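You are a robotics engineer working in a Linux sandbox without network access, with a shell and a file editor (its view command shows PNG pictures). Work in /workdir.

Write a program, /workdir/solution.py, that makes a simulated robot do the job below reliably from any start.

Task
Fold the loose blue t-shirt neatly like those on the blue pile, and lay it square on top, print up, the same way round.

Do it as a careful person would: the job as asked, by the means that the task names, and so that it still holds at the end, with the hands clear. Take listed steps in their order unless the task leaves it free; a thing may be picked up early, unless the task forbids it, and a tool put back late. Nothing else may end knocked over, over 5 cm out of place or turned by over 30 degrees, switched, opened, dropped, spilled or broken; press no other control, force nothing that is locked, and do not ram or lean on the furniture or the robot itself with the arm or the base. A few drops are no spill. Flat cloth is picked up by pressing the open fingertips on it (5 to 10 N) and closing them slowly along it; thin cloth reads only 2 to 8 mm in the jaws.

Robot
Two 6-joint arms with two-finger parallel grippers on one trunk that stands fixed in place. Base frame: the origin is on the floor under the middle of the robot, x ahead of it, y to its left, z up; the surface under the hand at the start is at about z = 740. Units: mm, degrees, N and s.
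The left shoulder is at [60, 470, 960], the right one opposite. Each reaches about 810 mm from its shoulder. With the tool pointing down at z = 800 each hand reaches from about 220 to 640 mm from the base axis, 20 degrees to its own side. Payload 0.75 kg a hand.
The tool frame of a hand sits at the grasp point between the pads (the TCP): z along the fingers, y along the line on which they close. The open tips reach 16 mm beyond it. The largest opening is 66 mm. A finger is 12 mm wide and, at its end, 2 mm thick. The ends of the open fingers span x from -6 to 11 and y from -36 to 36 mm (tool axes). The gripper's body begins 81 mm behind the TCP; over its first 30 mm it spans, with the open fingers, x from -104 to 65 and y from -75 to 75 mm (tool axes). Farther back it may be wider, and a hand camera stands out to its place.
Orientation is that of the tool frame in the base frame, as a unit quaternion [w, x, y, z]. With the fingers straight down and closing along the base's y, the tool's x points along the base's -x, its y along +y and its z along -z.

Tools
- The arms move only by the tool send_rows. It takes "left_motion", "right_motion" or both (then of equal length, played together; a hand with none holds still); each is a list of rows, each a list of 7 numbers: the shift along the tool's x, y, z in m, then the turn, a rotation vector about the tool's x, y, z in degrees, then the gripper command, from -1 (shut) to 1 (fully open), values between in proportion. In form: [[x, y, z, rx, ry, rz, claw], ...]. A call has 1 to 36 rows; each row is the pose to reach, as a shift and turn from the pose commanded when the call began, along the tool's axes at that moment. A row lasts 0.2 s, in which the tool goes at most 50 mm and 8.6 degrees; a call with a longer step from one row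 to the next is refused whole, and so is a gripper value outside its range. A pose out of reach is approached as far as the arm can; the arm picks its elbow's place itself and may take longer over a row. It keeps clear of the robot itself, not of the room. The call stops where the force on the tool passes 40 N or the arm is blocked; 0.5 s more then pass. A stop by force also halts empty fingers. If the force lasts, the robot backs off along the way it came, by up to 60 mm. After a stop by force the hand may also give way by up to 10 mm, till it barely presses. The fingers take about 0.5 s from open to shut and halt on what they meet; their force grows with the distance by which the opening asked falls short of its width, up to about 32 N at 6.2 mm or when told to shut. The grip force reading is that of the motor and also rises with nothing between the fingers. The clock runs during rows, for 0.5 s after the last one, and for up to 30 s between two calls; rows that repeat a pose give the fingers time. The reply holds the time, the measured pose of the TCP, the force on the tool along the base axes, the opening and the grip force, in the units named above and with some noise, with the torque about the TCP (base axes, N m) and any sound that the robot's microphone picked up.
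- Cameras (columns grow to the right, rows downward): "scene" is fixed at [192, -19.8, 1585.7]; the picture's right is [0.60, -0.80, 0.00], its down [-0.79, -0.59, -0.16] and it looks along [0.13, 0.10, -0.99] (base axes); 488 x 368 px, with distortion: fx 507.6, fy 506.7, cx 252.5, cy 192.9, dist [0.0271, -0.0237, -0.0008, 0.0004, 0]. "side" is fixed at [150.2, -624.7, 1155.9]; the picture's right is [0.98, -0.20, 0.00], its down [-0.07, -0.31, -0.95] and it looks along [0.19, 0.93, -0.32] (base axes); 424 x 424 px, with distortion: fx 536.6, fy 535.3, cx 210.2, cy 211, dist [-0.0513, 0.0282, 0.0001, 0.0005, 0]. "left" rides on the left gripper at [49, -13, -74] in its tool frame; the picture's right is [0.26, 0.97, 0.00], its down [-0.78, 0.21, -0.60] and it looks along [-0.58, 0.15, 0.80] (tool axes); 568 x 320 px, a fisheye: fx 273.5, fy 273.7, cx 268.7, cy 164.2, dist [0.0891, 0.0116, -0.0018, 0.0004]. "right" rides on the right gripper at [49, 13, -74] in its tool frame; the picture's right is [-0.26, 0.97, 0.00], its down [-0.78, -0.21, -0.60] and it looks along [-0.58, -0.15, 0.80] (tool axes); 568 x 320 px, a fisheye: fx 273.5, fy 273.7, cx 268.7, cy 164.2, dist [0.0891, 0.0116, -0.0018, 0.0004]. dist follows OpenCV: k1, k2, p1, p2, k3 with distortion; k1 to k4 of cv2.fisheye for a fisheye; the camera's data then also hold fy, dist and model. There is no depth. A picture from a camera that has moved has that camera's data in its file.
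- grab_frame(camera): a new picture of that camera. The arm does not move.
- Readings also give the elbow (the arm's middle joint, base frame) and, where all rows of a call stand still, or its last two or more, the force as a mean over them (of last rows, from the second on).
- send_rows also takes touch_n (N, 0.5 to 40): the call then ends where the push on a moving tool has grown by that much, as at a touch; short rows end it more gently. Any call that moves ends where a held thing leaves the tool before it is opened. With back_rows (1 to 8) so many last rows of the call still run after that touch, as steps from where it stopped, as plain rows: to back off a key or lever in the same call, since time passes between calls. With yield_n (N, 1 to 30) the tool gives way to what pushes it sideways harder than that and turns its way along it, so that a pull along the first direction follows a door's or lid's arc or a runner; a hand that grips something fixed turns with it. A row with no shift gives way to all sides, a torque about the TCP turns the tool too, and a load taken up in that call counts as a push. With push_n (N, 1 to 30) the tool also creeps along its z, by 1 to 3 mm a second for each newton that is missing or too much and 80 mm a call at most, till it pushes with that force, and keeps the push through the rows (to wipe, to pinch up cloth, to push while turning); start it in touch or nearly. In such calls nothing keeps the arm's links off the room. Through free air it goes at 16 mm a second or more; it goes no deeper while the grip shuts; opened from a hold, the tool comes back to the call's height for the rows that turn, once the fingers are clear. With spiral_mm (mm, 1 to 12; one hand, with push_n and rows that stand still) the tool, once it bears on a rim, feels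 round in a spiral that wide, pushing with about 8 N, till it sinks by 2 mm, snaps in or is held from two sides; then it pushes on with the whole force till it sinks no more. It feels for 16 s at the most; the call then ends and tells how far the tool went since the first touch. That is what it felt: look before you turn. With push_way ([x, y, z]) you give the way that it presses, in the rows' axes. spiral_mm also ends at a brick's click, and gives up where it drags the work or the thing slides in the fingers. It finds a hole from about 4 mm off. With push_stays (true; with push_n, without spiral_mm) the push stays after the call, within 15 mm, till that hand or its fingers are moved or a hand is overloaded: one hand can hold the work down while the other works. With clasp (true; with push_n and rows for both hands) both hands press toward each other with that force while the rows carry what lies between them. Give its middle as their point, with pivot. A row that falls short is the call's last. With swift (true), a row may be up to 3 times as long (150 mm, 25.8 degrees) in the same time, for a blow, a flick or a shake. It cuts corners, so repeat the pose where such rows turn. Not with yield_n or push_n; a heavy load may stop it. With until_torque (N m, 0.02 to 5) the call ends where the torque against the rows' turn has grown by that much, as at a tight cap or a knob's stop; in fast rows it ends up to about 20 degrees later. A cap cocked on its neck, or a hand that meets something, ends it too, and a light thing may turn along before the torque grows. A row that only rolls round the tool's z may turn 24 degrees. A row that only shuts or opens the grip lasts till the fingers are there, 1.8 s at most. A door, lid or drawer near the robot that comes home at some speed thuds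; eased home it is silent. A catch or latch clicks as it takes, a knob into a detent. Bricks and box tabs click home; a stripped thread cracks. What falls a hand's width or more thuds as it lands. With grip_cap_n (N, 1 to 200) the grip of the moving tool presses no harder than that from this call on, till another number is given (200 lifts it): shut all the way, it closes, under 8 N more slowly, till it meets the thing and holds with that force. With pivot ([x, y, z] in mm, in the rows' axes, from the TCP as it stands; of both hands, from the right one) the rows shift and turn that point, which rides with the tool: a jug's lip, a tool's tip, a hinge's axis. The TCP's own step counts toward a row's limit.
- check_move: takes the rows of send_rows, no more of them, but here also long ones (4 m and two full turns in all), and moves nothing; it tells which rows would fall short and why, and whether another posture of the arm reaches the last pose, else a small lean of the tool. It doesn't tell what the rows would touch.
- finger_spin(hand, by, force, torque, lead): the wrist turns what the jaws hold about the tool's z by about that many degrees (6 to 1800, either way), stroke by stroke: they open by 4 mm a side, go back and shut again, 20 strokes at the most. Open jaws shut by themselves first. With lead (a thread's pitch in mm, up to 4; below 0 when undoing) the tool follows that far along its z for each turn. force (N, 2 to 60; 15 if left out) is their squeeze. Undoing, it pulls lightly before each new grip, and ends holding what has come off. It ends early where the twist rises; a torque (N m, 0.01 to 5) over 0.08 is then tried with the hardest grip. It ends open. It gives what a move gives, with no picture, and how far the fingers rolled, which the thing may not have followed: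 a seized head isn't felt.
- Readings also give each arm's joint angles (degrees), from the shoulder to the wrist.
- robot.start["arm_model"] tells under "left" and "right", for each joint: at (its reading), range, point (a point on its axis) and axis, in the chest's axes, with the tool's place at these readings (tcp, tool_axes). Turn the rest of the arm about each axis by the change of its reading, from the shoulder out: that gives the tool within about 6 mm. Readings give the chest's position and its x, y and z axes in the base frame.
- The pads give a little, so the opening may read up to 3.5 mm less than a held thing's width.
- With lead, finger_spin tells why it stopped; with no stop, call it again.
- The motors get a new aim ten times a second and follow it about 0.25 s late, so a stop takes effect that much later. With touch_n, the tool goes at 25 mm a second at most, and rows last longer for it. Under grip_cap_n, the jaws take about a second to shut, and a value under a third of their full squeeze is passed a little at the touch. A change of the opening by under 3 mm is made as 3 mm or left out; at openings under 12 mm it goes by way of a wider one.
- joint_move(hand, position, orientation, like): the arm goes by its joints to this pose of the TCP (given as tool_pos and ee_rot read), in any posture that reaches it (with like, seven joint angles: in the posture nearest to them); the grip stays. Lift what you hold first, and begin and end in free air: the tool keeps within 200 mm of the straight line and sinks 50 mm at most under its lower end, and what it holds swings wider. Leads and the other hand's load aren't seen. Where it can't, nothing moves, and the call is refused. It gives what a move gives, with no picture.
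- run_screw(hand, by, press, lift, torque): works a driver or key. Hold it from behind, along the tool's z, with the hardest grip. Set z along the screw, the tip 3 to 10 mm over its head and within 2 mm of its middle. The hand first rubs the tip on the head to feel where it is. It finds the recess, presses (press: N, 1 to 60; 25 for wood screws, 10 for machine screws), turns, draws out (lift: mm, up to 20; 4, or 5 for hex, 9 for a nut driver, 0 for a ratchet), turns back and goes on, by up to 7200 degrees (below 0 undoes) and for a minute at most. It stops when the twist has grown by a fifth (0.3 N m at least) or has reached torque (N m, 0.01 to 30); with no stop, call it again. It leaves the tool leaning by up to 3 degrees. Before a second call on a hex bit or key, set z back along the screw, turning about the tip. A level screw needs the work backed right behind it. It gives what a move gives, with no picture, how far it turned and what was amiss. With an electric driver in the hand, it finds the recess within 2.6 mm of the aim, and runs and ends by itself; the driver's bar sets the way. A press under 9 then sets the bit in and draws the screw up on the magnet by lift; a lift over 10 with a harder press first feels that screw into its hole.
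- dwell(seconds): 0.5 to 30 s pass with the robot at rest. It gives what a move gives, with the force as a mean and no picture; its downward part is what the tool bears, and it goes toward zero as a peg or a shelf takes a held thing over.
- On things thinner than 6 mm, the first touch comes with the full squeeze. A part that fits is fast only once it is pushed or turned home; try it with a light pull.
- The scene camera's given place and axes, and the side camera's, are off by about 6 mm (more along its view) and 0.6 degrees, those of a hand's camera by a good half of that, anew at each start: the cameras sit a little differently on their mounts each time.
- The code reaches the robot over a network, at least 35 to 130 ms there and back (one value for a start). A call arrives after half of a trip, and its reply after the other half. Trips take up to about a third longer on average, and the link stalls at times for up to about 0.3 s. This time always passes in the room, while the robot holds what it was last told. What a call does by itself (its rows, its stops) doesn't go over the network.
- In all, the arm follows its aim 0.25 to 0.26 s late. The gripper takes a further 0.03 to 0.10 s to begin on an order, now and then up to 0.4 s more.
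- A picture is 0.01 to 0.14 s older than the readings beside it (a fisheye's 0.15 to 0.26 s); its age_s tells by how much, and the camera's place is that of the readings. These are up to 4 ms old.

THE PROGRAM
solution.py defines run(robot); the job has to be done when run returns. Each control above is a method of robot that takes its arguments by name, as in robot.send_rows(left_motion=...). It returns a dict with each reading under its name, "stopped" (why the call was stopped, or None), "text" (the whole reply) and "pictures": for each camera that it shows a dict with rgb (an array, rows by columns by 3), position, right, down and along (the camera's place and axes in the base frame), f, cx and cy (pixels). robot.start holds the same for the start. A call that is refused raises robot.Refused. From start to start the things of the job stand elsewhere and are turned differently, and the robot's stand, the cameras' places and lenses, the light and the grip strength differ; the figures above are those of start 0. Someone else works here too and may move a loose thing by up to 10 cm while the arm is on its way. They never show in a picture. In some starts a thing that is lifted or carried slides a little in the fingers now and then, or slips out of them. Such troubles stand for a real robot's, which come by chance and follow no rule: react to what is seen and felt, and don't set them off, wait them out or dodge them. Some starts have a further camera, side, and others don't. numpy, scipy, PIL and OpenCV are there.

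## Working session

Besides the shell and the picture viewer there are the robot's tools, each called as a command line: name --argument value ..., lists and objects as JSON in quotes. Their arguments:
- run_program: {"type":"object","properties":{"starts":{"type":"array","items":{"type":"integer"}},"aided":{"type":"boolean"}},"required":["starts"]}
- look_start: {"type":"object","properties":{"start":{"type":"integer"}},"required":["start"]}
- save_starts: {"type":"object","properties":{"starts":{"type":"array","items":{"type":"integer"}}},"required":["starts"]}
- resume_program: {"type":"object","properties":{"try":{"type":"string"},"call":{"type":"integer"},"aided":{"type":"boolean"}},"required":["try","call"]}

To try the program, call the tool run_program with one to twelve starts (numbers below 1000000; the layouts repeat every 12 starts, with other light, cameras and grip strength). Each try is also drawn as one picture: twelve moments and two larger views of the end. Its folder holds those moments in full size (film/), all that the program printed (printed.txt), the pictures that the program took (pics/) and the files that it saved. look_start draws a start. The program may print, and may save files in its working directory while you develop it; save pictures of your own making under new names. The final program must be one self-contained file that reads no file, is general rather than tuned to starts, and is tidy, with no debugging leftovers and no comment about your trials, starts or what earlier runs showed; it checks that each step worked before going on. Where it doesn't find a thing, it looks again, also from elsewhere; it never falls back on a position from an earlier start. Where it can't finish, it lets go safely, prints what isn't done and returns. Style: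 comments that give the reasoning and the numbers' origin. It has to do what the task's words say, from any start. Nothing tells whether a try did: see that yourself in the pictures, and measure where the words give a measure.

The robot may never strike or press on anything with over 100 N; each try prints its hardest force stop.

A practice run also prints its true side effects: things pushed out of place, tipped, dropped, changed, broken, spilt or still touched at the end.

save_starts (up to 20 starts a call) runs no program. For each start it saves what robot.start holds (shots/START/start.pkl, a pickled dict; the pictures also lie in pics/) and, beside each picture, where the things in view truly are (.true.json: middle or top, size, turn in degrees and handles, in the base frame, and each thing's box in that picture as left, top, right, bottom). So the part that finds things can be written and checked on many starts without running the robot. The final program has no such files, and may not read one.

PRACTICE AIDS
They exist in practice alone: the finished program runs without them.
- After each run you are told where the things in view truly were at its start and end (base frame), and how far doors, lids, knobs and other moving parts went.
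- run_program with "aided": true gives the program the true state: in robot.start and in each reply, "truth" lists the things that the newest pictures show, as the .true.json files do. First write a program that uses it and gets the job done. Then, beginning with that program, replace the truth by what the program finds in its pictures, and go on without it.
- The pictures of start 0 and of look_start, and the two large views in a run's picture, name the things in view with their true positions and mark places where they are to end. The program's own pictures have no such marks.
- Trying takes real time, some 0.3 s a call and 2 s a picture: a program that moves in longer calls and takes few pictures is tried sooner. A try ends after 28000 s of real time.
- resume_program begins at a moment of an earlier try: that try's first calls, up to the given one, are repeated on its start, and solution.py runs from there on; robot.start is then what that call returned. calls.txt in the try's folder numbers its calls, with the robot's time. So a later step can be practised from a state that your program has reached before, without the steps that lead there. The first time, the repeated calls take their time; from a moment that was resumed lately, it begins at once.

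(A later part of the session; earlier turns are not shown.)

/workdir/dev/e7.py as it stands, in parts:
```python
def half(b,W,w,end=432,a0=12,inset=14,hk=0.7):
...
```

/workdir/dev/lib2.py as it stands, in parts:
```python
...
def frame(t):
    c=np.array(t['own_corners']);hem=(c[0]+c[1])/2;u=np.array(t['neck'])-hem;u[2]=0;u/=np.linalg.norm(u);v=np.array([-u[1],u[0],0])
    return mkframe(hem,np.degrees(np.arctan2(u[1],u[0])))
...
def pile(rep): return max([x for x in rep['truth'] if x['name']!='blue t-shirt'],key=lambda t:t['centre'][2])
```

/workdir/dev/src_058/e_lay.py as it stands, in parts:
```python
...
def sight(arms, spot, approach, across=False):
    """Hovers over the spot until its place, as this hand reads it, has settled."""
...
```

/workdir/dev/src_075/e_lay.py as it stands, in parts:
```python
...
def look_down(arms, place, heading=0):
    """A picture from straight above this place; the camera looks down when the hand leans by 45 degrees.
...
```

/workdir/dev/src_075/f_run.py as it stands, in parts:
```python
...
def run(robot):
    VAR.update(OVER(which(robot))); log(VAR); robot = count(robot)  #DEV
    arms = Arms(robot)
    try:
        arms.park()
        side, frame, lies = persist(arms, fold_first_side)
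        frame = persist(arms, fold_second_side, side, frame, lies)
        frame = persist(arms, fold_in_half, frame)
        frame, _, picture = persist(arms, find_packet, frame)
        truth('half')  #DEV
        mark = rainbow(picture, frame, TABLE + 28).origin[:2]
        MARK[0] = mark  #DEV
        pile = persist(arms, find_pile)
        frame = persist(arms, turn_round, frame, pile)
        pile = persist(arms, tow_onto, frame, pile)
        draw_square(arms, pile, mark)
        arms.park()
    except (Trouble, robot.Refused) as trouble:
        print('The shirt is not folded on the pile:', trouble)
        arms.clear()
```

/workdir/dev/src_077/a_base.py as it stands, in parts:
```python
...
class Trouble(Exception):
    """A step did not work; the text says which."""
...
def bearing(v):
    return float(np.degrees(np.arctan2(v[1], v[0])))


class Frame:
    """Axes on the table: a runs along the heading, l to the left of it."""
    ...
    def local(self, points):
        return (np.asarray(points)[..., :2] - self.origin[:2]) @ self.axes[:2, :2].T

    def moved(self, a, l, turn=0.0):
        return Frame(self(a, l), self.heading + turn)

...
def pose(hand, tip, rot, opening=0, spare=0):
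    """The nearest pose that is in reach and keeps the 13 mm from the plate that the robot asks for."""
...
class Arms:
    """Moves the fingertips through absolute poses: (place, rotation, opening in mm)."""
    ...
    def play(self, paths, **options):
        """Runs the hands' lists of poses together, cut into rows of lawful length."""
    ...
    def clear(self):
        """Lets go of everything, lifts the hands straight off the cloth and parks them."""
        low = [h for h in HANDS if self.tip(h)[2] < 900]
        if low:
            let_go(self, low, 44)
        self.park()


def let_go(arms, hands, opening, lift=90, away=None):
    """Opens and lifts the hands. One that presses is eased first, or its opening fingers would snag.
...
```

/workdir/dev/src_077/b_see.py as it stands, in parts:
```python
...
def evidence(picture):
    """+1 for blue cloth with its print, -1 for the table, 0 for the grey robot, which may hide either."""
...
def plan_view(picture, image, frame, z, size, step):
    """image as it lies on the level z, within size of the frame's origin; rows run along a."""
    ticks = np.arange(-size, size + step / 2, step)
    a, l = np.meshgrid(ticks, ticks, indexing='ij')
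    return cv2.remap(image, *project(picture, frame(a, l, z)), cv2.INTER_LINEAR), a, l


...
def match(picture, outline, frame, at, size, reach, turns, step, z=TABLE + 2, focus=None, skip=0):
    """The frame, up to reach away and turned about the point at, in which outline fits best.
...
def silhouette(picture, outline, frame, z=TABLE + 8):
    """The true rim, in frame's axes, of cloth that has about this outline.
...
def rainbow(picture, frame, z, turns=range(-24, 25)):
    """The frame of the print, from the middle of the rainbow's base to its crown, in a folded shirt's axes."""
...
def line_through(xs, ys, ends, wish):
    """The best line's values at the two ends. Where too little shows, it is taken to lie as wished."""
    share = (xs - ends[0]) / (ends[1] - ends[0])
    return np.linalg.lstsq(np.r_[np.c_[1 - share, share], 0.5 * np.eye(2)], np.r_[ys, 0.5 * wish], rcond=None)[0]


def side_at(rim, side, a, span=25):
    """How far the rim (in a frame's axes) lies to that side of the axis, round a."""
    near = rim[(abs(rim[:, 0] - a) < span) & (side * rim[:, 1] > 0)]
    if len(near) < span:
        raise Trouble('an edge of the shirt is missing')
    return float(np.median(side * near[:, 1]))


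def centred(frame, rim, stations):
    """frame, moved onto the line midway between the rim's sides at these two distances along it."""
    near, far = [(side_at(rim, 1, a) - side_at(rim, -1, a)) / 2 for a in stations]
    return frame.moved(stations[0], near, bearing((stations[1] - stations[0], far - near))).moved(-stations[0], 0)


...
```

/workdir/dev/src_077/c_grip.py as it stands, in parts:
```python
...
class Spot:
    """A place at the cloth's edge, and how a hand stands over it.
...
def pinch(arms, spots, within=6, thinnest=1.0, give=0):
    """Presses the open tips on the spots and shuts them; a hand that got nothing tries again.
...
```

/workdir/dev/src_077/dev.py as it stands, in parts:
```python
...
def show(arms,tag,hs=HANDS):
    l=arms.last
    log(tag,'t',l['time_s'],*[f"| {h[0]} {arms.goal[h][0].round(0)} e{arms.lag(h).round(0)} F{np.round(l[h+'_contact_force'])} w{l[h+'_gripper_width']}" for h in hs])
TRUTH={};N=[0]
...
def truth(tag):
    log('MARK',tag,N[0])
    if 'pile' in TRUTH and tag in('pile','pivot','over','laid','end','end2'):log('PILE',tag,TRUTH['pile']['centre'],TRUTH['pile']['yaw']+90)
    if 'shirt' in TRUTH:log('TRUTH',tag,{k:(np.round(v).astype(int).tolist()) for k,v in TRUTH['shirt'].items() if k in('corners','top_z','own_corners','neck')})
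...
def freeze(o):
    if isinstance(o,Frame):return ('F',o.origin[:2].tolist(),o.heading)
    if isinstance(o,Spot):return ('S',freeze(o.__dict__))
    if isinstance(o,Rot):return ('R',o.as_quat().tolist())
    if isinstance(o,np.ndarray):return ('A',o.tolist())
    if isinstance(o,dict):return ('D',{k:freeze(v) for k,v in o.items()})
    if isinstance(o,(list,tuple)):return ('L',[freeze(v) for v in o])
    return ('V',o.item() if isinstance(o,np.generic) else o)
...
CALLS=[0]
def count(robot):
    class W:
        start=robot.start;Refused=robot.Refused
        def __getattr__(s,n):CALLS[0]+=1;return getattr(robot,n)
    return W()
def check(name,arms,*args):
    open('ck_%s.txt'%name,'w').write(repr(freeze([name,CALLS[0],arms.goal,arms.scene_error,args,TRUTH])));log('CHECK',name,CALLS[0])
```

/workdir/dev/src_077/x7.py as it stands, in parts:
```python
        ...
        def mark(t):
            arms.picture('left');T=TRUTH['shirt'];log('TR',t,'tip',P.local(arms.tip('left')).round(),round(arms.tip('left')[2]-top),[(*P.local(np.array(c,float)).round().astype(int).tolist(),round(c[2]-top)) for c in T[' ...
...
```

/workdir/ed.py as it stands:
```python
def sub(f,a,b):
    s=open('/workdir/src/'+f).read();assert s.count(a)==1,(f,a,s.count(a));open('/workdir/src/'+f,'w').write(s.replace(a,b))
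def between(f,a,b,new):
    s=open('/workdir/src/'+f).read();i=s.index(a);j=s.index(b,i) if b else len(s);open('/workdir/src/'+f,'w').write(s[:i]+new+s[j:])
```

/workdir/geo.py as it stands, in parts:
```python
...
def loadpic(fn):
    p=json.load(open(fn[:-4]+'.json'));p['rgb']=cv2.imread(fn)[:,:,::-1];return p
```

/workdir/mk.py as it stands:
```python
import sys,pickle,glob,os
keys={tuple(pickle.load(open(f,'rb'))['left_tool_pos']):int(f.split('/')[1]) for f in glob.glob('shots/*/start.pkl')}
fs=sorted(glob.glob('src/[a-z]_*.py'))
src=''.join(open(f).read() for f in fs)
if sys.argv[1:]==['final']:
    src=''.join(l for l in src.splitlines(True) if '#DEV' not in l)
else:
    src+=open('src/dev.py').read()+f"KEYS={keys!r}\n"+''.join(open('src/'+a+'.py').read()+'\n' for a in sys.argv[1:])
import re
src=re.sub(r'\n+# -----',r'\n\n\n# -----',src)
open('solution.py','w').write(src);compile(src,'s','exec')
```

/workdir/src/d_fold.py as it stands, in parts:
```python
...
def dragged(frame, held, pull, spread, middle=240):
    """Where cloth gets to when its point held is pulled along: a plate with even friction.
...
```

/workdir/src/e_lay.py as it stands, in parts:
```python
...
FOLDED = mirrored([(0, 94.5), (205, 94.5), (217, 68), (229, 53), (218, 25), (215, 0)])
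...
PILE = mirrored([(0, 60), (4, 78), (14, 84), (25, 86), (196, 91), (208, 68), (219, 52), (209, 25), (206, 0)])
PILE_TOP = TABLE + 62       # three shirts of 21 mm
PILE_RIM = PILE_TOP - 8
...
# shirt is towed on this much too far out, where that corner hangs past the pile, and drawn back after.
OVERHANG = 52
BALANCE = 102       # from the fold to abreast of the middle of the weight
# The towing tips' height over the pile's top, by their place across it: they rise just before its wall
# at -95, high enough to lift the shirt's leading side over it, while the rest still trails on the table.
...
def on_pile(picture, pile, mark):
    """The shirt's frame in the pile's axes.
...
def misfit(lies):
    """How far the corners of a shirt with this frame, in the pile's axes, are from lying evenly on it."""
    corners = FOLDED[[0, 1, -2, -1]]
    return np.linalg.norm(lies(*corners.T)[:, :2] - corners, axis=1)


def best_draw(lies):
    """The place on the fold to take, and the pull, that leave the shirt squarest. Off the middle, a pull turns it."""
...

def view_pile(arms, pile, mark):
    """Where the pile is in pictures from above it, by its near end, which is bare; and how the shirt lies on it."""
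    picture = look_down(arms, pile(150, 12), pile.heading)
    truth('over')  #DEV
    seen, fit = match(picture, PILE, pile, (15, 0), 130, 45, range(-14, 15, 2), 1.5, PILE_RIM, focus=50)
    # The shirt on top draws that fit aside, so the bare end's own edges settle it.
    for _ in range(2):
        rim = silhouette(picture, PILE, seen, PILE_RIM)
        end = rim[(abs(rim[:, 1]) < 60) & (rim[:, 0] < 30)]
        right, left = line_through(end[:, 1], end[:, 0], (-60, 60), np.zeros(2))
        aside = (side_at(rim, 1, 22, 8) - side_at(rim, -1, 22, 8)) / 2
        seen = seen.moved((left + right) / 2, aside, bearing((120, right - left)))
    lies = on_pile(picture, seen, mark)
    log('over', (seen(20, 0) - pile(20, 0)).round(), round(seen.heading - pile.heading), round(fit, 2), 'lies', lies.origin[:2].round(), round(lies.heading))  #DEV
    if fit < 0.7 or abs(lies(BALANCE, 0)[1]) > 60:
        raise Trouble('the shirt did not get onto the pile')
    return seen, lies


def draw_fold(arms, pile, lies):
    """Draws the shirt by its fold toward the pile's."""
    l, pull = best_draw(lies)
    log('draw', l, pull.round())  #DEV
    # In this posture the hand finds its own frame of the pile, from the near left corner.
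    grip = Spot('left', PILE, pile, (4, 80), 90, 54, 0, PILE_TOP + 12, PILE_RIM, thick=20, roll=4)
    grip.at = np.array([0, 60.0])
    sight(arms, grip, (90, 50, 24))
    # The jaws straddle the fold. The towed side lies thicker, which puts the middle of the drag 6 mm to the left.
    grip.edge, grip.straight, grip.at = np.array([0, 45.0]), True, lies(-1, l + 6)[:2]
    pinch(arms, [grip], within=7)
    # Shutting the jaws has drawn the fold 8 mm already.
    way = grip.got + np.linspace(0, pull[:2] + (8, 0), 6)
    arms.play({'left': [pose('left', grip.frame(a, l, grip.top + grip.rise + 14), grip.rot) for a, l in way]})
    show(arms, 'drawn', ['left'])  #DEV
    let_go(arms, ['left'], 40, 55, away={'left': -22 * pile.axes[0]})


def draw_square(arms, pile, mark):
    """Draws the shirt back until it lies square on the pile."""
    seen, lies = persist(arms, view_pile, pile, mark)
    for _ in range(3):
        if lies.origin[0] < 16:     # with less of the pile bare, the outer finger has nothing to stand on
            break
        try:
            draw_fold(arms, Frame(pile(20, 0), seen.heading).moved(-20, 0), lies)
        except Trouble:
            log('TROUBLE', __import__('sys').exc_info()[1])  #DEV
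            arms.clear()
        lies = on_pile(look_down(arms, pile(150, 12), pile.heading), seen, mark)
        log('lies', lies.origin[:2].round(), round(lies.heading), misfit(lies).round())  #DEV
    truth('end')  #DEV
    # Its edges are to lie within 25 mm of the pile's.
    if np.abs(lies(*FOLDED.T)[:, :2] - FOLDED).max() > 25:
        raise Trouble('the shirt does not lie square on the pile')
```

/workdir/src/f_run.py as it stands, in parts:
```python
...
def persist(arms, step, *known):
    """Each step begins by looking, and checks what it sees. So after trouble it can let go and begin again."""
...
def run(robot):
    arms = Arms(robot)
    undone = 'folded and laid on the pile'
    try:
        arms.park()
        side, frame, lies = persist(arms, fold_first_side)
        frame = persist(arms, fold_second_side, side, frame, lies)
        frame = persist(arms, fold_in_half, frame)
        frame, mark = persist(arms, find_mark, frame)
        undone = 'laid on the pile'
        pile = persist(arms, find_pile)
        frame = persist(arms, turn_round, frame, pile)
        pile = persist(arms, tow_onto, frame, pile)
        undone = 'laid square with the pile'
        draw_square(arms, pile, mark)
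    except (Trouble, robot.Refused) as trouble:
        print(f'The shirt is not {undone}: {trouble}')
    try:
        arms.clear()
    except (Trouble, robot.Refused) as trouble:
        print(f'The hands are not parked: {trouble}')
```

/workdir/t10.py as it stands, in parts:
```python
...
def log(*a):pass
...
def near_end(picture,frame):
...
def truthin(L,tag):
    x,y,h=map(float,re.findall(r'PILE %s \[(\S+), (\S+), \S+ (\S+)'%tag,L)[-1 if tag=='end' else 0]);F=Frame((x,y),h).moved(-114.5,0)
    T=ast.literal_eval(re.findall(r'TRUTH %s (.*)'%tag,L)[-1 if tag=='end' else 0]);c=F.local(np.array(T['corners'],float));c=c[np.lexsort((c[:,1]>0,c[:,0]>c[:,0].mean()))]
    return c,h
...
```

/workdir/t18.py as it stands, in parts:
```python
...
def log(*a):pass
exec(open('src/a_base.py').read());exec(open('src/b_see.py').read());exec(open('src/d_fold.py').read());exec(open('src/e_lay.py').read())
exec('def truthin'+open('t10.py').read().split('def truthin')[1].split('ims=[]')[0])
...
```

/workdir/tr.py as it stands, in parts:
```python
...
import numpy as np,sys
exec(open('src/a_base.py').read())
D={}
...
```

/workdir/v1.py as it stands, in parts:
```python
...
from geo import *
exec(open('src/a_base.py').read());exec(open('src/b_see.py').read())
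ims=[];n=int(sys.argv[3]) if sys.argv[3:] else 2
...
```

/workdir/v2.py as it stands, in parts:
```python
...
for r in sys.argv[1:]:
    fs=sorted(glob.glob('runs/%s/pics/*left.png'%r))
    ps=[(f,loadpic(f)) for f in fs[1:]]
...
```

```bash
cd /workdir && cat src/rs.py; sed -n 12,30p t10.py; cat > t19.py <<'E'
exec(open('t10.py').read().split('ims=[];D=[]')[0])
D=[]
for r in sorted(sum((glob.glob('runs/%s*'%q) for q in sys.argv[1].split(',')),[])):
    L=open(r+'/log.txt').read()
    if 'TRUTH end' not in L or 'TRUTH over' not in L:continue
    o=[]
    for tag in('over','end'):
        c,h=truthin(L,tag);o+=[(c[0]+c[1])[1]/2,(c[2]+c[3])[1]/2]
    num=r'\[ *(\S+) +(\S+?) *\] (\S+)'
    a=list(map(float,re.findall(r'^over.*lies '+num,L,re.M)[0]));b=list(map(float,re.findall(r'^lies '+num,L,re.M)[-1]))
    pr=[list(map(float,x)) for x in re.findall(r'^  print '+num,L,re.M)]
    f=lambda v:[v[1],v[1]+195*np.sin(np.radians(v[2]))]
    row=o+f(a)+f(b)+f(pr[0])+f(pr[-1]);D.append(row);print(r[5:].ljust(12),np.round(row).astype(int))
D=np.array(D)
for n,i,j in(('over sil',0,4),('end sil',2,6),('over print',0,8),('end print',2,10)):
    e=D[:,j:j+2]-D[:,i:i+2];print(n,e.mean(0).round(1),e.std(0).round(1),'slope',np.polyfit(D[:,j+1],D[:,i+1],1).round(2))
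E
python t19.py 074,075,076
```

```text
RS={129.8: (0, ((241.64944467, 404.17137653), 3.84035770628736), ((294.04965537, 105.43807647), 8.0)), 129.1: (11, ((239.39167055, 427.26346817), 27.73570458892838), ((391.47559591, 161.16815543), 26.0)), 125.0: (4, ((213.94228801, 477.60466183), -11.224196551216844), ((246.60576866, 122.06895924), -8.0)), 126.4: (5, ((274.02085533, 379.45140541), 2.000000000000017), ((290.76624528, 71.84842766), 2.0)), 106.0: (8, ((291.66709783, 337.04010997), 21.849843901782812), ((410.96552638, 50.38756617), 17.0))}
        w=[side_at(rim,s,a+22,8) for s in (1,-1)]
        frame=frame.moved(a,(w[0]-w[1])/2,-np.degrees(slope))
    return frame,fit,sum(w)
def truthin(L,tag):
    x,y,h=map(float,re.findall(r'PILE %s \[(\S+), (\S+), \S+ (\S+)'%tag,L)[-1 if tag=='end' else 0]);F=Frame((x,y),h).moved(-114.5,0)
    T=ast.literal_eval(re.findall(r'TRUTH %s (.*)'%tag,L)[-1 if tag=='end' else 0]);c=F.local(np.array(T['corners'],float));c=c[np.lexsort((c[:,1]>0,c[:,0]>c[:,0].mean()))]
    return c,h
ims=[];D=[]
for r in sorted(sum((glob.glob('runs/%s*'%q) for q in sys.argv[1].split(',')),[])):
    L=open(r+'/log.txt').read()
    if 'TRUTH end' not in L or 'TRUTH over' not in L:continue
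    ps=[p for p in map(loadpic,sorted(glob.glob(r+'/pics/*left.png'))[1:]) if p['position'][2]>1060 and p['along'][2]<-.9]
    mk=np.array(re.findall(r'MARK half.*?rainbow \S+ \(array\(\[ *(\S+), +(\S+) *\]',L,re.S)[0],float)
    x,y,h=map(float,re.findall(r'^P \[ *(\S+) +(\S+) .*?\] (\S+)',L,re.M)[-1]);P=Frame((x,y),h);n=len(re.findall(r'^pile\?',L,re.M))
    seen,fit,w=near_end(ps[n],P)
    F0=Frame((0,0),0);xx,yy,hh=map(float,re.findall(r'^pile \[ *(\S+) +(\S+?)\] (\S+)',L,re.M)[-1])
    F0,_=match(ps[n-1],PILE,Frame((xx,yy),hh).moved(-115,0),(110,0),170,18,np.arange(-8,8.1),2,RIM)
    camyaw=F0.heading-float(re.findall(r'PILE pile \[\S+ \S+ \S+ (\S+)',L)[-1])
    out=[]Traceback (most recent call last):
  File "/workdir/t19.py", line 13, in <module>
    row=o+f(a)+f(b)+f(pr[0])+f(pr[-1]);D.append(row);print(r[5:].ljust(12),np.round(row).astype(int))
                      ~~^^^
IndexError: list index out of range
```

```bash
cd /workdir && python t19.py 075,076; cat src/x8.py | head -40; grep -n "check(" src/*.py | head
```

```text
075_start46  [ -7   3  -2   8  -4  20  -1   9  -3   0   1 -19]
075_start47  [13  2  5  4 14  7  2  2 13 -1  3 -7]
075_start49  [  2 -16   0   2  -3 -27  -9  -6 -11 -31 -21  -7]
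075_start50  [  4  -1  -4  11   0  -3  -9   5  -2 -16 -19  -9]
075_start53  [ -6  -6  -8  -1  -5 -12  -6   1  -3 -20 -13  -6]
075_start56  [-10  15   5  14 -11   6 -25  16 -16  -6 -18  36]
075_start57  [  2   2  -4  -8   5  12  -3   0   1  -2  -4 -21]
075_start72  [ 17 -17   0   8  11 -16  -1  -1  11 -26 -16  -6]
076_start51  [  2   2  -1 -10   0   7   1 -13   1  -6   8 -26]
076_start55  [ 11  -2  -1  15   9  -5   0   7  13 -21  -8  -8]
076_start58  [ 10   8  -4   0  12   2  -7   7  10  -4 -11  -8]
076_start59  [  5  -8  -1 -15   9  -1   0  -7   8 -23   0 -20]
076_start64  [  1  -2  -3 -22   4   4  -2 -12   6  -1   6 -28]
076_start66  [ 7 10 -8 -4 10 10 -8  2  7  4 -8 -8]
over sil [-0.  1.] [3.2 7.5] slope [ 0.57 -0.89]
end sil [-3.   0.6] [8.1 6.4] slope [ 1.12 -0.71]
over print [ -1.2 -10.1] [4.8 6.5] slope [0.63 6.1 ]
end print [-5.3 -9.9] [ 9.9 11.2] slope [0.48 4.77]
def run(robot):
    arms=Arms(robot);arms.park();show(arms,'park')
    like={h:arms.last[h+'_joint angles'] for h in HANDS};log(like)
    def probe(tag):
        arms.play({h:[(np.array([450.,150*SIDE[h],850]),posture(0),66)] for h in HANDS});show(arms,tag)
        log('  rot',[(arms.rot(h)*arms.goal[h][1].inv()).as_rotvec(degrees=True).round(1) for h in HANDS])
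    def sync():
        for h in HANDS:
            tip,rot=np.array([300.0,540.0*SIDE[h],995.0]),posture(-50*SIDE[h]);x,y,z,w=rot.as_quat()
            try:
                arms.last=robot.joint_move(hand=h,position=(tip-rot.apply(TIP)).tolist(),orientation=[w,x,y,z],like=list(like[h]))
                arms.goal[h]=(tip,rot,66);log(arms.last['text'].replace('\n',' ; ')[:420]);show(arms,'sync')
            except robot.Refused as e:log('REF',e)
    probe('p0');arms.park()
    probe('p1')
    # out of reach in the middle
    arms.play({'left':[(np.array([x,150,850.]),posture(0),66) for x in (500,540,580,620,660,700,660,620,580,540,500)]})
    log(arms.last['text'].replace('\n',' ; ')[-700:]);show(arms,'short')
    probe('p2');arms.park();sync();probe('p3')
    arms.play({h:[(np.array([x,150*SIDE[h],850.]),posture(0),66) for x in ((500,540,580,620,660,700,660,620,580,540,500) if h=='left' else (500,))] for h in HANDS})
    log(arms.last['text'].replace('\n',' ; ')[-700:]);show(arms,'short2')
    probe('p4');sync();probe('p5')
src/dev.py:39:def check(name,arms,*args):
```

```bash
cd /workdir && cat > t20.py <<'E'
exec(open('t10.py').read().split('ims=[];D=[]')[0])
def on2(picture,pile,mark,st,span):
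    lies=rainbow(picture,pile,PILE_TOP+28).moved(4-mark[0],-8-mark[1])
    for _ in range(2):
        rim=silhouette(picture,FOLDED,pile.moved(*lies.origin[:2],lies.heading),PILE_TOP+10)
        lies=centred(lies,rim,st)
    return lies.moved(0,-2),[side_at(rim,1,a)+side_at(rim,-1,a) for a in st]
D={}
for r in sorted(sum((glob.glob('runs/%s*'%q) for q in sys.argv[1].split(',')),[])):
    L=open(r+'/log.txt').read()
    if 'TRUTH end' not in L or 'TRUTH over' not in L:continue
    ps=[p for p in map(loadpic,sorted(glob.glob(r+'/pics/*left.png'))[1:]) if p['position'][2]>1060 and p['along'][2]<-.9]
    mk=np.array(re.findall(r'MARK half.*?rainbow \S+ \(array\(\[ *(\S+), +(\S+) *\]',L,re.S)[0],float)
    x,y,h=map(float,re.findall(r'^P \[ *(\S+) +(\S+) .*?\] (\S+)',L,re.M)[-1]);P=Frame((x,y),h)
    seen,fit,w=near_end(ps[-2],P)
    row=[]
    for tag,p in(('over',ps[-2]),('end',ps[-1])):
        c,_=truthin(L,tag);t=np.array([(c[0]+c[1])[1]/2,(c[2]+c[3])[1]/2]);row+=[t.round()]
        for st in((45,135),(40,150),(40,170)):
            l,w=on2(p,seen,mk,st,25);m=np.array([l(0,0)[1],l(195,0)[1]]);D.setdefault((tag,st),[]).append([*t,*m]);row+=[m.round()]
        row+=[np.round(w)]
    print(r[5:].ljust(12),(seen(20,0)-P(20,0))[:2].round(),round(seen.heading-P.heading),*[np.array(x).astype(int) for x in row])
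for k,v in D.items():
    v=np.array(v);e=v[:,2:]-v[:,:2];print(k,e.mean(0).round(1),e.std(0).round(1),np.polyfit(v[:,3],v[:,1],1).round(2))
E
python t20.py 074,075,076
```

```text
074_start39  [-3. -4.] -3 [7 8] [-1 10] [-1  7] [ 2 -3] [192 189] [-5 -5] [ 0 13] [ 0 13] [ 0 12] [189 208]
074_start43  [-1.  8.] -1 [15 32] [-7 19] [-6 17] [-6 18] [178 197] [ 2 18] [-6 14] [-5 14] [-5 13] [176 200]
074_start44  [-7.  4.] 8 [-1 14] [-2  4] [-3  6] [-3  4] [190 198] [-9  4] [4 3] [4 3] [4 3] [190 210]
074_start45  [-15. -24.] 0 [ 7 -1] [-6 20] [-7 24] [-7 23] [195 194] [ -8 -12] [-4  9] [-4  9] [-4  9] [195 212]
074_start52  [-13.  -3.] -1 [-12   7] [-5 12] [-4 10] [-2  5] [205 228] [ -4 -17] [-3 13] [-3 11] [-1  7] [204 228]
074_start54  [-13. -19.] 8 [12 -4] [-6  6] [-6 11] [-6 11] [196 195] [-9 -2] [-7 -4] [-7 -3] [-8 -2] [193 205]
075_start46  [-24.  -2.] 5 [-7  3] [-4 20] [  8 -17] [-5 22] [204 116] [-2  8] [-7 15] [-5 14] [-3 13] [200 211]
075_start47  [9. 7.] 2 [13  2] [14  8] [14  8] [15  5] [202 193] [5 4] [2 3] [3 2] [3 2] [195 210]
075_start49  [11.  7.] 11 [  2 -16] [ -3 -26] [ -2 -26] [ -3 -26] [192 194] [0 2] [-9 -6] [-8 -6] [-8 -7] [189 205]
075_start50  [-4. 16.] 4 [ 4 -1] [ 0 -4] [ 0 -3] [ 0 -5] [192 194] [-4 11] [-9  2] [-9  2] [-8  2] [186 196]
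075_start53  [-15.  -0.] 7 [-6 -6] [ -4 -11] [-5 -8] [-11  11] [199 104] [-8 -1] [-6 -1] [-6 -1] [-5 -2] [192 209]
075_start56  [ 9. 19.] 4 [-10  15] [-12   8] [-11   9] [-9  0] [190 194] [ 5 14] [7 3] [6 3] [6 4] [184 207]
075_start57  [ 8. -7.] 4 [2 2] [ 4 10] [ 3 16] [ 5 10] [198 198] [-4 -8] [-4 -1] [-5 -1] [-4 -1] [190 209]
075_start72  [-11.   7.] 11 [ 17 -17] [ 11 -14] [ 11 -15] [ 13 -20] [197 191] [0 8] [ 1 -1] [ 1 -1] [ 1 -1] [194 195]
076_start51  [11. -4.] 1 [2 2] [0 9] [-2 16] [0 9] [205 199] [ -1 -10] [  1 -11] [  1 -12] [  2 -13] [193 209]
076_start55  [ 7. 13.] 6 [11 -2] [ 9 -4] [10 -5] [ 11 -10] [192 196] [-1 15] [0 8] [0 8] [0 7] [182 203]
076_start58  [-15.  -6.] 4 [10  8] [12  3] [11  4] [ 19 -23] [198 159] [-4  0] [-7  6] [-6  4] [-6  4] [192 204]
076_start59  [8. 7.] 4 [ 5 -8] [ 9 -3] [9 0] [10 -7] [199 200] [ -1 -15] [ 0 -6] [ 1 -7] [ 1 -8] [187 204]
076_start64  [  5. -10.] -2 [ 1 -2] [4 5] [3 6] [4 4] [214 219] [ -3 -22] [ -2 -12] [ -2 -12] [ -2 -13] [208 225]
076_start66  [8. 2.] 7 [ 7 10] [10 10] [ 9 11] [ 23 -37] [203 145] [-8 -4] [-8  1] [-8  0] [-7 -2] [194 202]
('over', (45, 135)) [-2.9  1.9] [7.3 8.8] [ 0.64 -0.42]
('over', (40, 150)) [-2.5  1.3] [ 8.1 10.7] [0.5  0.48]
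('over', (40, 170)) [-1.4 -2.7] [ 8.8 16.7] [0.17 2.3 ]
('end', (45, 135)) [0.1 2.9] [ 4.7 10.4] [ 0.58 -1.91]
('end', (40, 150)) [0.3 2.7] [ 4.4 10.2] [ 0.62 -1.89]
('end', (40, 170)) [0.6 1.9] [4.3 9.7] [ 0.71 -1.54]
```

```bash
cd /workdir && cat > v3.py <<'E'
# per run: last 4 scene pictures rectified on the table + last two top views
import glob,cv2,numpy as np,sys
from geo import *
exec(open('src/a_base.py').read());exec(open('src/b_see.py').read())
rows=[]
for r in sys.argv[1:]:
    sc=[loadpic(f) for f in sorted(glob.glob('runs/%s/pics/*scene.png'%r))]
    ims=[]
    for p in (sc[-5],sc[-2]):
        e,a,l=plan_view(p,evidence(p),Frame((380,0),0),754,300,3);m=(e>0)&(l<260);c=(380+a[m].mean(),l[m].mean())
        ims.append(np.ascontiguousarray(plan_view(p,np.ascontiguousarray(p['rgb'][:,:,::-1]),Frame(c,0),754,170,0.8)[0][::-1,::-1]))
    ps=[p for p in map(loadpic,sorted(glob.glob('runs/%s/pics/*left.png'%r))[1:]) if p['position'][2]>1060 and p['along'][2]<-.9]
    for p in ps[-2:]:
        F=Frame(p['position'],bearing(np.array(p['right']))+195).moved(-15,0)
        ims.append(np.ascontiguousarray(plan_view(p,np.ascontiguousarray(p['rgb'][:,:,::-1]),F,816,170,0.8)[0][::-1,::-1]))
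    for im in ims:cv2.putText(im,r,(3,14),0,0.45,(0,255,255),1);im[418:420,90:326]=(0,255,255)
    rows.append(np.hstack(ims))
cv2.imwrite('m.png',np.vstack(rows))
E
python v3.py 074_start52 076_start64 077_start124
```

```text
(no output)
```

View /workdir/m.png

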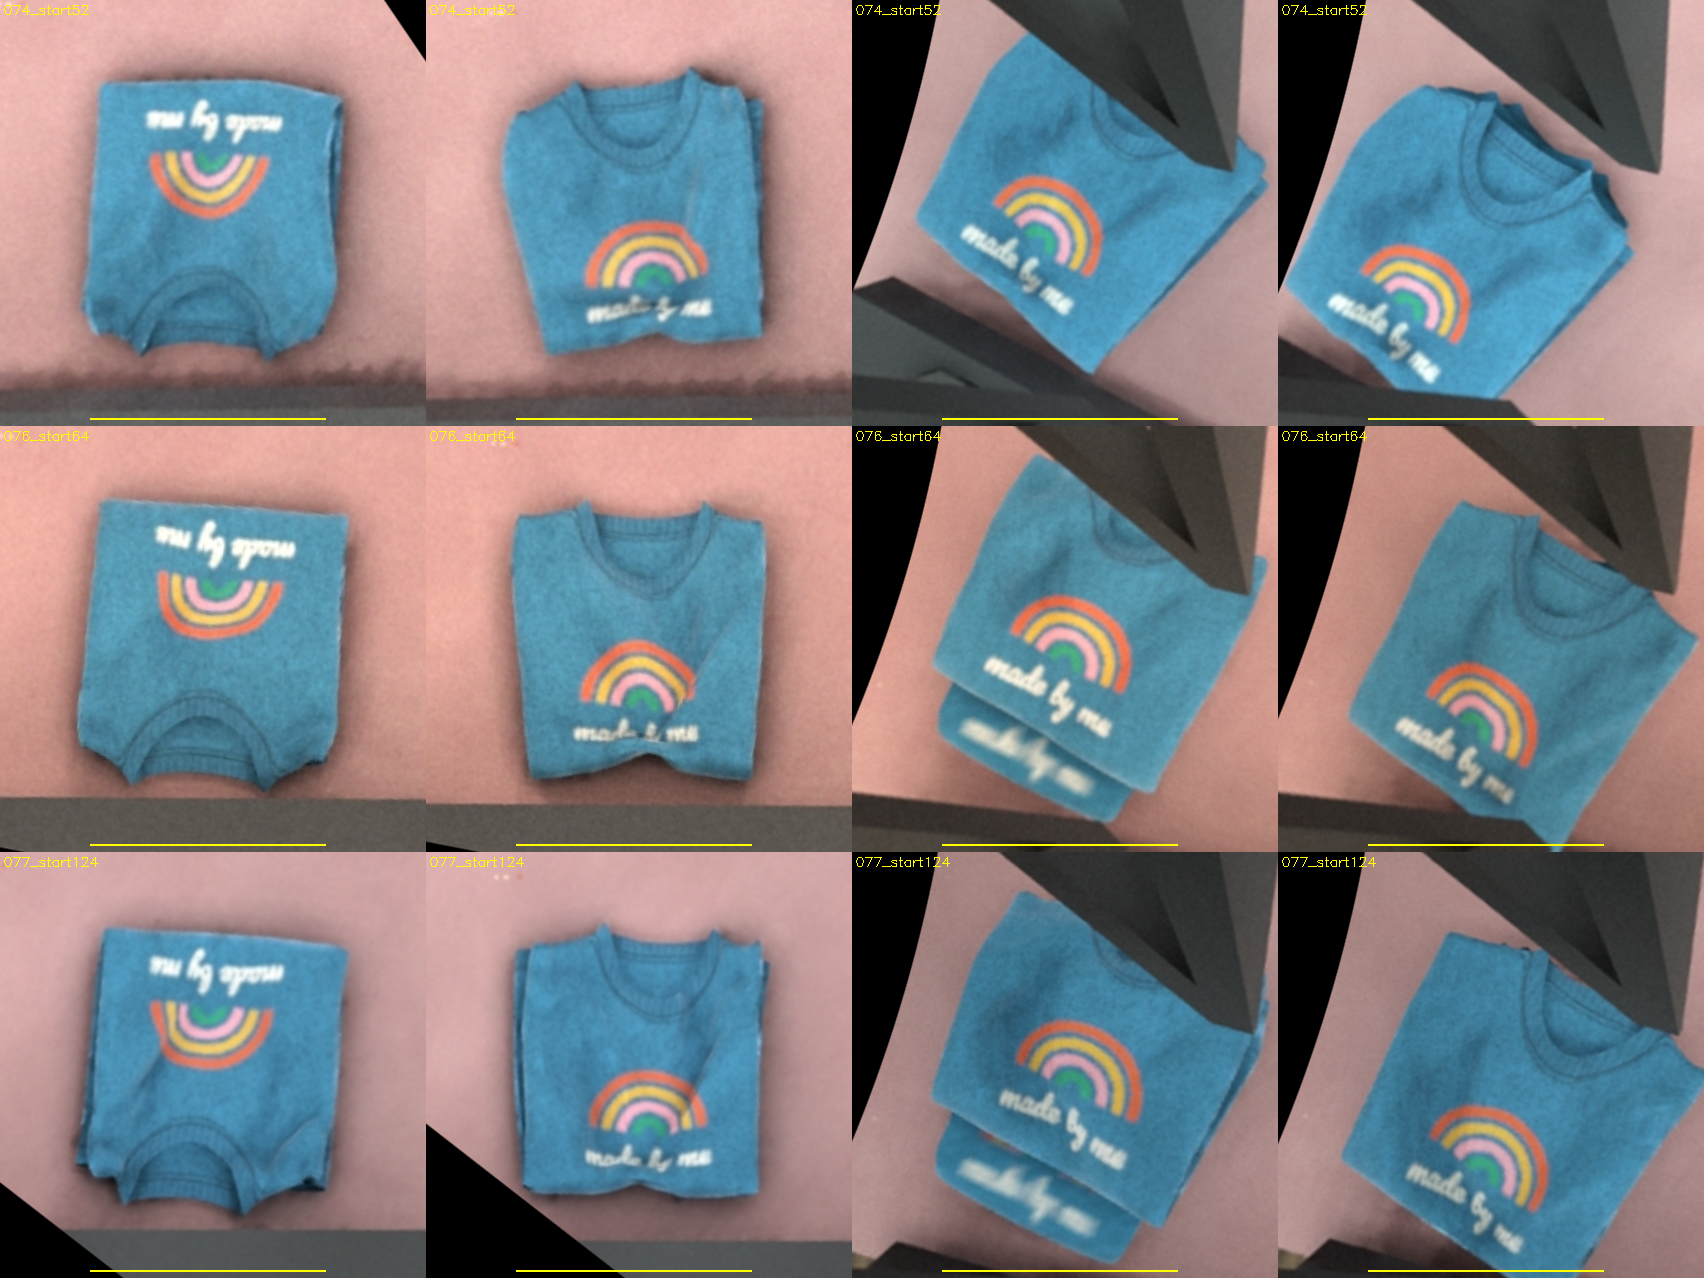

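```bash
cd /workdir && python - <<'E'
from ed import *
between('e_lay.py','def view_pile','def draw_square','@@')
s=open('src/e_lay.py').read()
i=s.index('@@');print(repr(s[i-50:i+60]))
E
cat ed.py
```

```text
'(end(*plan)) ** 2).mean() + (plan[0] / 8) ** 2)\n\n\n@@def draw_square(arms, pile, mark):\n    """Draws the shirt '
def sub(f,a,b):
    s=open('/workdir/src/'+f).read();assert s.count(a)==1,(f,a,s.count(a));open('/workdir/src/'+f,'w').write(s.replace(a,b))
def between(f,a,b,new):
    s=open('/workdir/src/'+f).read();i=s.index(a);j=s.index(b,i) if b else len(s);open('/workdir/src/'+f,'w').write(s[:i]+new+s[j:])
```

```bash
cd /workdir && python - <<'E'
from ed import *
between('e_lay.py','@@',None,'''def view_pile(arms, pile, mark):
    """The place from above which the pile is viewed; where it is in such pictures; and how the shirt lies on it."""
    # The fingers leave little more than the pile free, so a first look centres the view, by the rainbow.
    towed = pile.moved(OVERHANG - 25, 0)
    seen = towed.moved(*(rainbow(look_down(arms, pile(135, 12), pile.heading), towed, PILE_TOP + 28).origin[:2]
                         - mark - (OVERHANG, 8)))
    place = seen(135, 12)
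    picture = look_down(arms, place, pile.heading)
    truth('over')  #DEV
    seen, fit = match(picture, PILE, seen, (15, 0), 130, 45, range(-14, 15, 2), 1.5, PILE_RIM, focus=50)
    # The shirt on top draws that fit aside, so the edges of the pile's near end, which is bare, settle it.
    for _ in range(2):
        rim = silhouette(picture, PILE, seen, PILE_RIM)
        end = rim[(abs(rim[:, 1]) < 60) & (rim[:, 0] < 30)]
        right, left = line_through(end[:, 1], end[:, 0], (-60, 60), np.zeros(2))
        aside = (side_at(rim, 1, 22, 8) - side_at(rim, -1, 22, 8)) / 2
        seen = seen.moved((left + right) / 2, aside, bearing((120, right - left)))
    lies = on_pile(picture, seen, mark)
    log('seen', freeze(seen), 'place', pile.local(place).round())  #DEV
    log('over', (seen(20, 0) - pile(20, 0)).round(), round(seen.heading - pile.heading), round(fit, 2), 'lies', lies.origin[:2].round(), round(lies.heading, 1))  #DEV
    if fit < 0.7 or abs(lies(BALANCE, 0)[1]) > 60:
        raise Trouble('the shirt did not get onto the pile')
    return place, seen, lies


def sight_end(arms, pile):
    """The pile's frame as the left hand reads it in the posture in which it draws, from the near left corner."""
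    corner = Spot('left', PILE, pile, (4, 80), 90, 54, 0, PILE_TOP + 12, PILE_RIM, thick=20, roll=4)
    corner.at = np.array([0, 60.0])
    sight(arms, corner, (90, 50, 24))
    return corner.frame


def draw_fold(arms, pile, lies):
    """Draws the shirt by its fold toward the pile's."""
    l, pull = best_draw(lies)
    # How a pull turns the shirt is sure only to 4 degrees in 50 mm. So a long one stops early, and is aimed anew.
    if lies.origin[0] > LAST_DRAW + 14:
        pull *= 1 - LAST_DRAW / lies.origin[0]
    log('draw', l, pull.round(), 'plan', (lambda f: (f.origin[:2].round(), round(f.heading, 1)))(dragged(lies, (18, l), pull, 65, BALANCE)))  #DEV
    grip = Spot('left', PILE, pile, (0, 45), 90, 46, 0, PILE_TOP + 12, PILE_RIM, thick=20, roll=4, straight=True)
    # The jaws straddle the fold. The towed side lies thicker, which puts the middle of the drag 6 mm to the left.
    grip.at = lies(2, l + 6)[:2]
    pinch(arms, [grip], within=7)
    # Shutting the jaws has drawn the fold 5 mm already.
    way = grip.got + np.linspace(0, pull[:2] + (5, 0), 6)
    arms.play({'left': [pose('left', grip.frame(a, l, grip.top + grip.rise + 14), grip.rot) for a, l in way]})
    show(arms, 'drawn', ['left'])  #DEV
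    let_go(arms, ['left'], 40, 55, away={'left': -22 * pile.axes[0]})


def draw_square(arms, pile, mark):
    """Draws the shirt back until it lies square on the pile."""
    place, seen, lies = persist(arms, view_pile, pile, mark)
    end = persist(arms, sight_end, Frame(pile(20, 0), seen.heading).moved(-20, 0))
    for _ in range(4):
        if lies.origin[0] < 16:     # with less of the pile bare, the outer finger has nothing to stand on
            break
        try:
            draw_fold(arms, end, lies)
        except Trouble:
            log('TROUBLE', __import__('sys').exc_info()[1])  #DEV
            arms.clear()
        lies = on_pile(look_down(arms, place, pile.heading), seen, mark)
        log('lies', lies.origin[:2].round(), round(lies.heading, 1), misfit(lies).round())  #DEV
        truth('laid')  #DEV
    truth('end')  #DEV
    # Its edges are to lie within 25 mm of the pile's.
    if np.abs(lies(*FOLDED.T)[:, :2] - FOLDED).max() > 25:
        raise Trouble('the shirt does not lie square on the pile')
''')
sub('e_lay.py',"OVERHANG = 52\n","OVERHANG = 52\nLAST_DRAW = 28      # so much of that is kept for a second pull, which corrects the first\n")
sub('f_run.py',"    arms = Arms(robot)\n","    robot = count(robot)  #DEV\n    arms = Arms(robot)\n")
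sub('f_run.py',"        draw_square(arms, pile, mark)\n","        check('square', arms, pile, mark)  #DEV\n        draw_square(arms, pile, mark)\n")
sub('f_run.py',"        pile = persist(arms, tow_onto, frame, pile)\n","        check('tow', arms, frame, pile, mark)  #DEV\n        pile = persist(arms, tow_onto, frame, pile)\n")
sub('dev.py',"repr(freeze([name,CALLS[0],arms.goal,arms.scene_error,args,TRUTH]))","repr(freeze([name,CALLS[0],arms.goal,arms.scene_error,args,TRUTH,arms.last['time_s'],arms.last['left_tool_pos']]))")
E
python mk.py x3
```

```text
(no output)
```

run_program --starts '[124,130,123,120,64,55]' --aided true

```text
start 124: the program ran to its end; ended at 223 s after 166 calls; force stops 1, the hardest at 46 N; side effects: none; picture: runs/078_start124/film.png
truly, at the start (base frame, mm): blue t-shirt middle [451.0, 41.0, 742.0], its own corners (two of the hem, then the upper outer ends) [[212.0, -115.0, 742.0], [228.0, 218.0, 742.0], [578.0, 287.0, 743.0], [554.0, -217.0, 743.0]], the middle of its top edge [654.0, 31.0, 742.0], 100% lying open; folded blue t-shirt middle [339.0, 468.0, 792.0], turned -106.0 degrees; folded blue t-shirt middle [347.0, 460.0, 771.0], turned -105.0 degrees; folded blue t-shirt middle [342.0, 469.0, 750.0], turned -108.0 degrees
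truly, at the end (base frame, mm): blue t-shirt middle [346.0, 472.0, 814.0], its own corners (two of the hem, then the upper outer ends) [[451.0, 506.0, 808.0], [410.0, 363.0, 800.0], [392.0, 498.0, 820.0], [363.0, 502.0, 807.0]], the middle of its top edge [446.0, 433.0, 805.0], 29% lying open; folded blue t-shirt middle [336.0, 480.0, 792.0], turned -104.0 degrees; folded blue t-shirt middle [342.0, 462.0, 771.0], turned -106.0 degrees; folded blue t-shirt middle [338.0, 471.0, 750.0], turned -109.0 degrees

start 130: the program ran to its end; ended at 204 s after 146 calls; force stops 0; side effects: none; picture: runs/078_start130/film.png
truly, at the start (base frame, mm): blue t-shirt middle [460.0, 68.0, 742.0], its own corners (two of the hem, then the upper outer ends) [[231.0, -102.0, 742.0], [226.0, 231.0, 742.0], [569.0, 321.0, 742.0], [579.0, -183.0, 743.0]], the middle of its top edge [663.0, 71.0, 742.0], 100% lying open; folded blue t-shirt middle [371.0, 412.0, 792.0], turned -70.0 degrees; folded blue t-shirt middle [382.0, 411.0, 771.0], turned -68.0 degrees; folded blue t-shirt middle [374.0, 416.0, 750.0], turned -71.0 degrees
truly, at the end (base frame, mm): blue t-shirt middle [351.0, 416.0, 815.0], its own corners (two of the hem, then the upper outer ends) [[411.0, 511.0, 809.0], [464.0, 392.0, 808.0], [368.0, 461.0, 817.0], [348.0, 432.0, 813.0]], the middle of its top edge [448.0, 462.0, 814.0], 27% lying open; folded blue t-shirt middle [368.0, 420.0, 792.0], turned -65.0 degrees; folded blue t-shirt middle [382.0, 412.0, 771.0], turned -68.0 degrees; folded blue t-shirt middle [375.0, 416.0, 750.0], turned -71.0 degrees

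start 123: the program ran to its end; ended at 206 s after 148 calls; force stops 0; side effects: none; picture: runs/078_start123/film.png
truly, at the start (base frame, mm): blue t-shirt middle [438.0, 29.0, 742.0], its own corners (two of the hem, then the upper outer ends) [[197.0, -123.0, 742.0], [217.0, 209.0, 742.0], [569.0, 273.0, 743.0], [537.0, -230.0, 743.0]], the middle of its top edge [641.0, 16.0, 742.0], 100% lying open
truly, at the end (base frame, mm): blue t-shirt middle [368.0, 511.0, 814.0], its own corners (two of the hem, then the upper outer ends) [[480.0, 556.0, 808.0], [430.0, 412.0, 808.0], [418.0, 531.0, 813.0], [401.0, 494.0, 807.0]], the middle of its top edge [462.0, 450.0, 804.0], 30% lying open; folded blue t-shirt middle [379.0, 515.0, 792.0], turned -109.0 degrees; folded blue t-shirt middle [382.0, 501.0, 771.0], turned -113.0 degrees; folded blue t-shirt middle [378.0, 510.0, 750.0], turned -116.0 degrees

start 120: the program ran to its end; ended at 203 s after 140 calls; force stops 0; side effects: none; picture: runs/078_start120/film.png
truly, at the start (base frame, mm): blue t-shirt middle [457.0, -1.0, 742.0], its own corners (two of the hem, then the upper outer ends) [[304.0, -242.0, 742.0], [180.0, 67.0, 742.0], [469.0, 276.0, 743.0], [657.0, -192.0, 743.0]], the middle of its top edge [645.0, 75.0, 742.0], 100% lying open; folded blue t-shirt middle [363.0, 419.0, 792.0], turned -88.0 degrees; folded blue t-shirt middle [376.0, 420.0, 771.0], turned -87.0 degrees; folded blue t-shirt middle [368.0, 423.0, 750.0], turned -90.0 degrees
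truly, at the end (base frame, mm): blue t-shirt middle [351.0, 438.0, 815.0], its own corners (two of the hem, then the upper outer ends) [[421.0, 535.0, 808.0], [452.0, 404.0, 808.0], [384.0, 474.0, 816.0], [364.0, 441.0, 807.0]], the middle of its top edge [462.0, 451.0, 804.0], 29% lying open; folded blue t-shirt middle [361.0, 432.0, 792.0], turned -83.0 degrees; folded blue t-shirt middle [376.0, 421.0, 771.0], turned -87.0 degrees; folded blue t-shirt middle [368.0, 423.0, 750.0], turned -90.0 degrees

start 64: the program ran to its end; ended at 190 s after 141 calls; force stops 0; side effects: none; picture: runs/078_start64/film.png
truly, at the start (base frame, mm): blue t-shirt middle [451.0, 41.0, 742.0], its own corners (two of the hem, then the upper outer ends) [[212.0, -115.0, 742.0], [228.0, 218.0, 742.0], [578.0, 287.0, 743.0], [554.0, -217.0, 743.0]], the middle of its top edge [654.0, 31.0, 742.0], 100% lying open; folded blue t-shirt middle [339.0, 468.0, 792.0], turned -106.0 degrees; folded blue t-shirt middle [347.0, 460.0, 771.0], turned -105.0 degrees
truly, at the end (base frame, mm): blue t-shirt middle [331.0, 476.0, 814.0], its own corners (two of the hem, then the upper outer ends) [[445.0, 525.0, 809.0], [410.0, 377.0, 809.0], [356.0, 488.0, 819.0], [359.0, 459.0, 807.0]], the middle of its top edge [424.0, 438.0, 817.0], 28% lying open; folded blue t-shirt middle [340.0, 478.0, 792.0], turned -102.0 degrees; folded blue t-shirt middle [347.0, 460.0, 771.0], turned -105.0 degrees; folded blue t-shirt middle [342.0, 469.0, 750.0], turned -108.0 degrees

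start 55: the program ran to its end; ended at 225 s after 154 calls; force stops 0; side effects: none; picture: runs/078_start55/film.png
truly, at the start (base frame, mm): blue t-shirt middle [430.0, 40.0, 742.0], its own corners (two of the hem, then the upper outer ends) [[189.0, -111.0, 742.0], [210.0, 221.0, 742.0], [561.0, 285.0, 743.0], [528.0, -219.0, 743.0]], the middle of its top edge [633.0, 28.0, 742.0], 100% lying open; folded blue t-shirt middle [377.0, 409.0, 792.0], turned -80.0 degrees; folded blue t-shirt middle [389.0, 415.0, 771.0], turned -79.0 degrees; folded blue t-shirt middle [382.0, 419.0, 750.0], turned -82.0 degrees
truly, at the end (base frame, mm): blue t-shirt middle [368.0, 421.0, 815.0], its own corners (two of the hem, then the upper outer ends) [[441.0, 512.0, 808.0], [483.0, 383.0, 808.0], [392.0, 467.0, 819.0], [367.0, 421.0, 807.0]], the middle of its top edge [472.0, 441.0, 811.0], 27% lying open; folded blue t-shirt middle [374.0, 420.0, 792.0], turned -75.0 degrees; folded blue t-shirt middle [389.0, 415.0, 771.0], turned -79.0 degrees; folded blue t-shirt middle [382.0, 419.0, 750.0], turned -82.0 degrees
```

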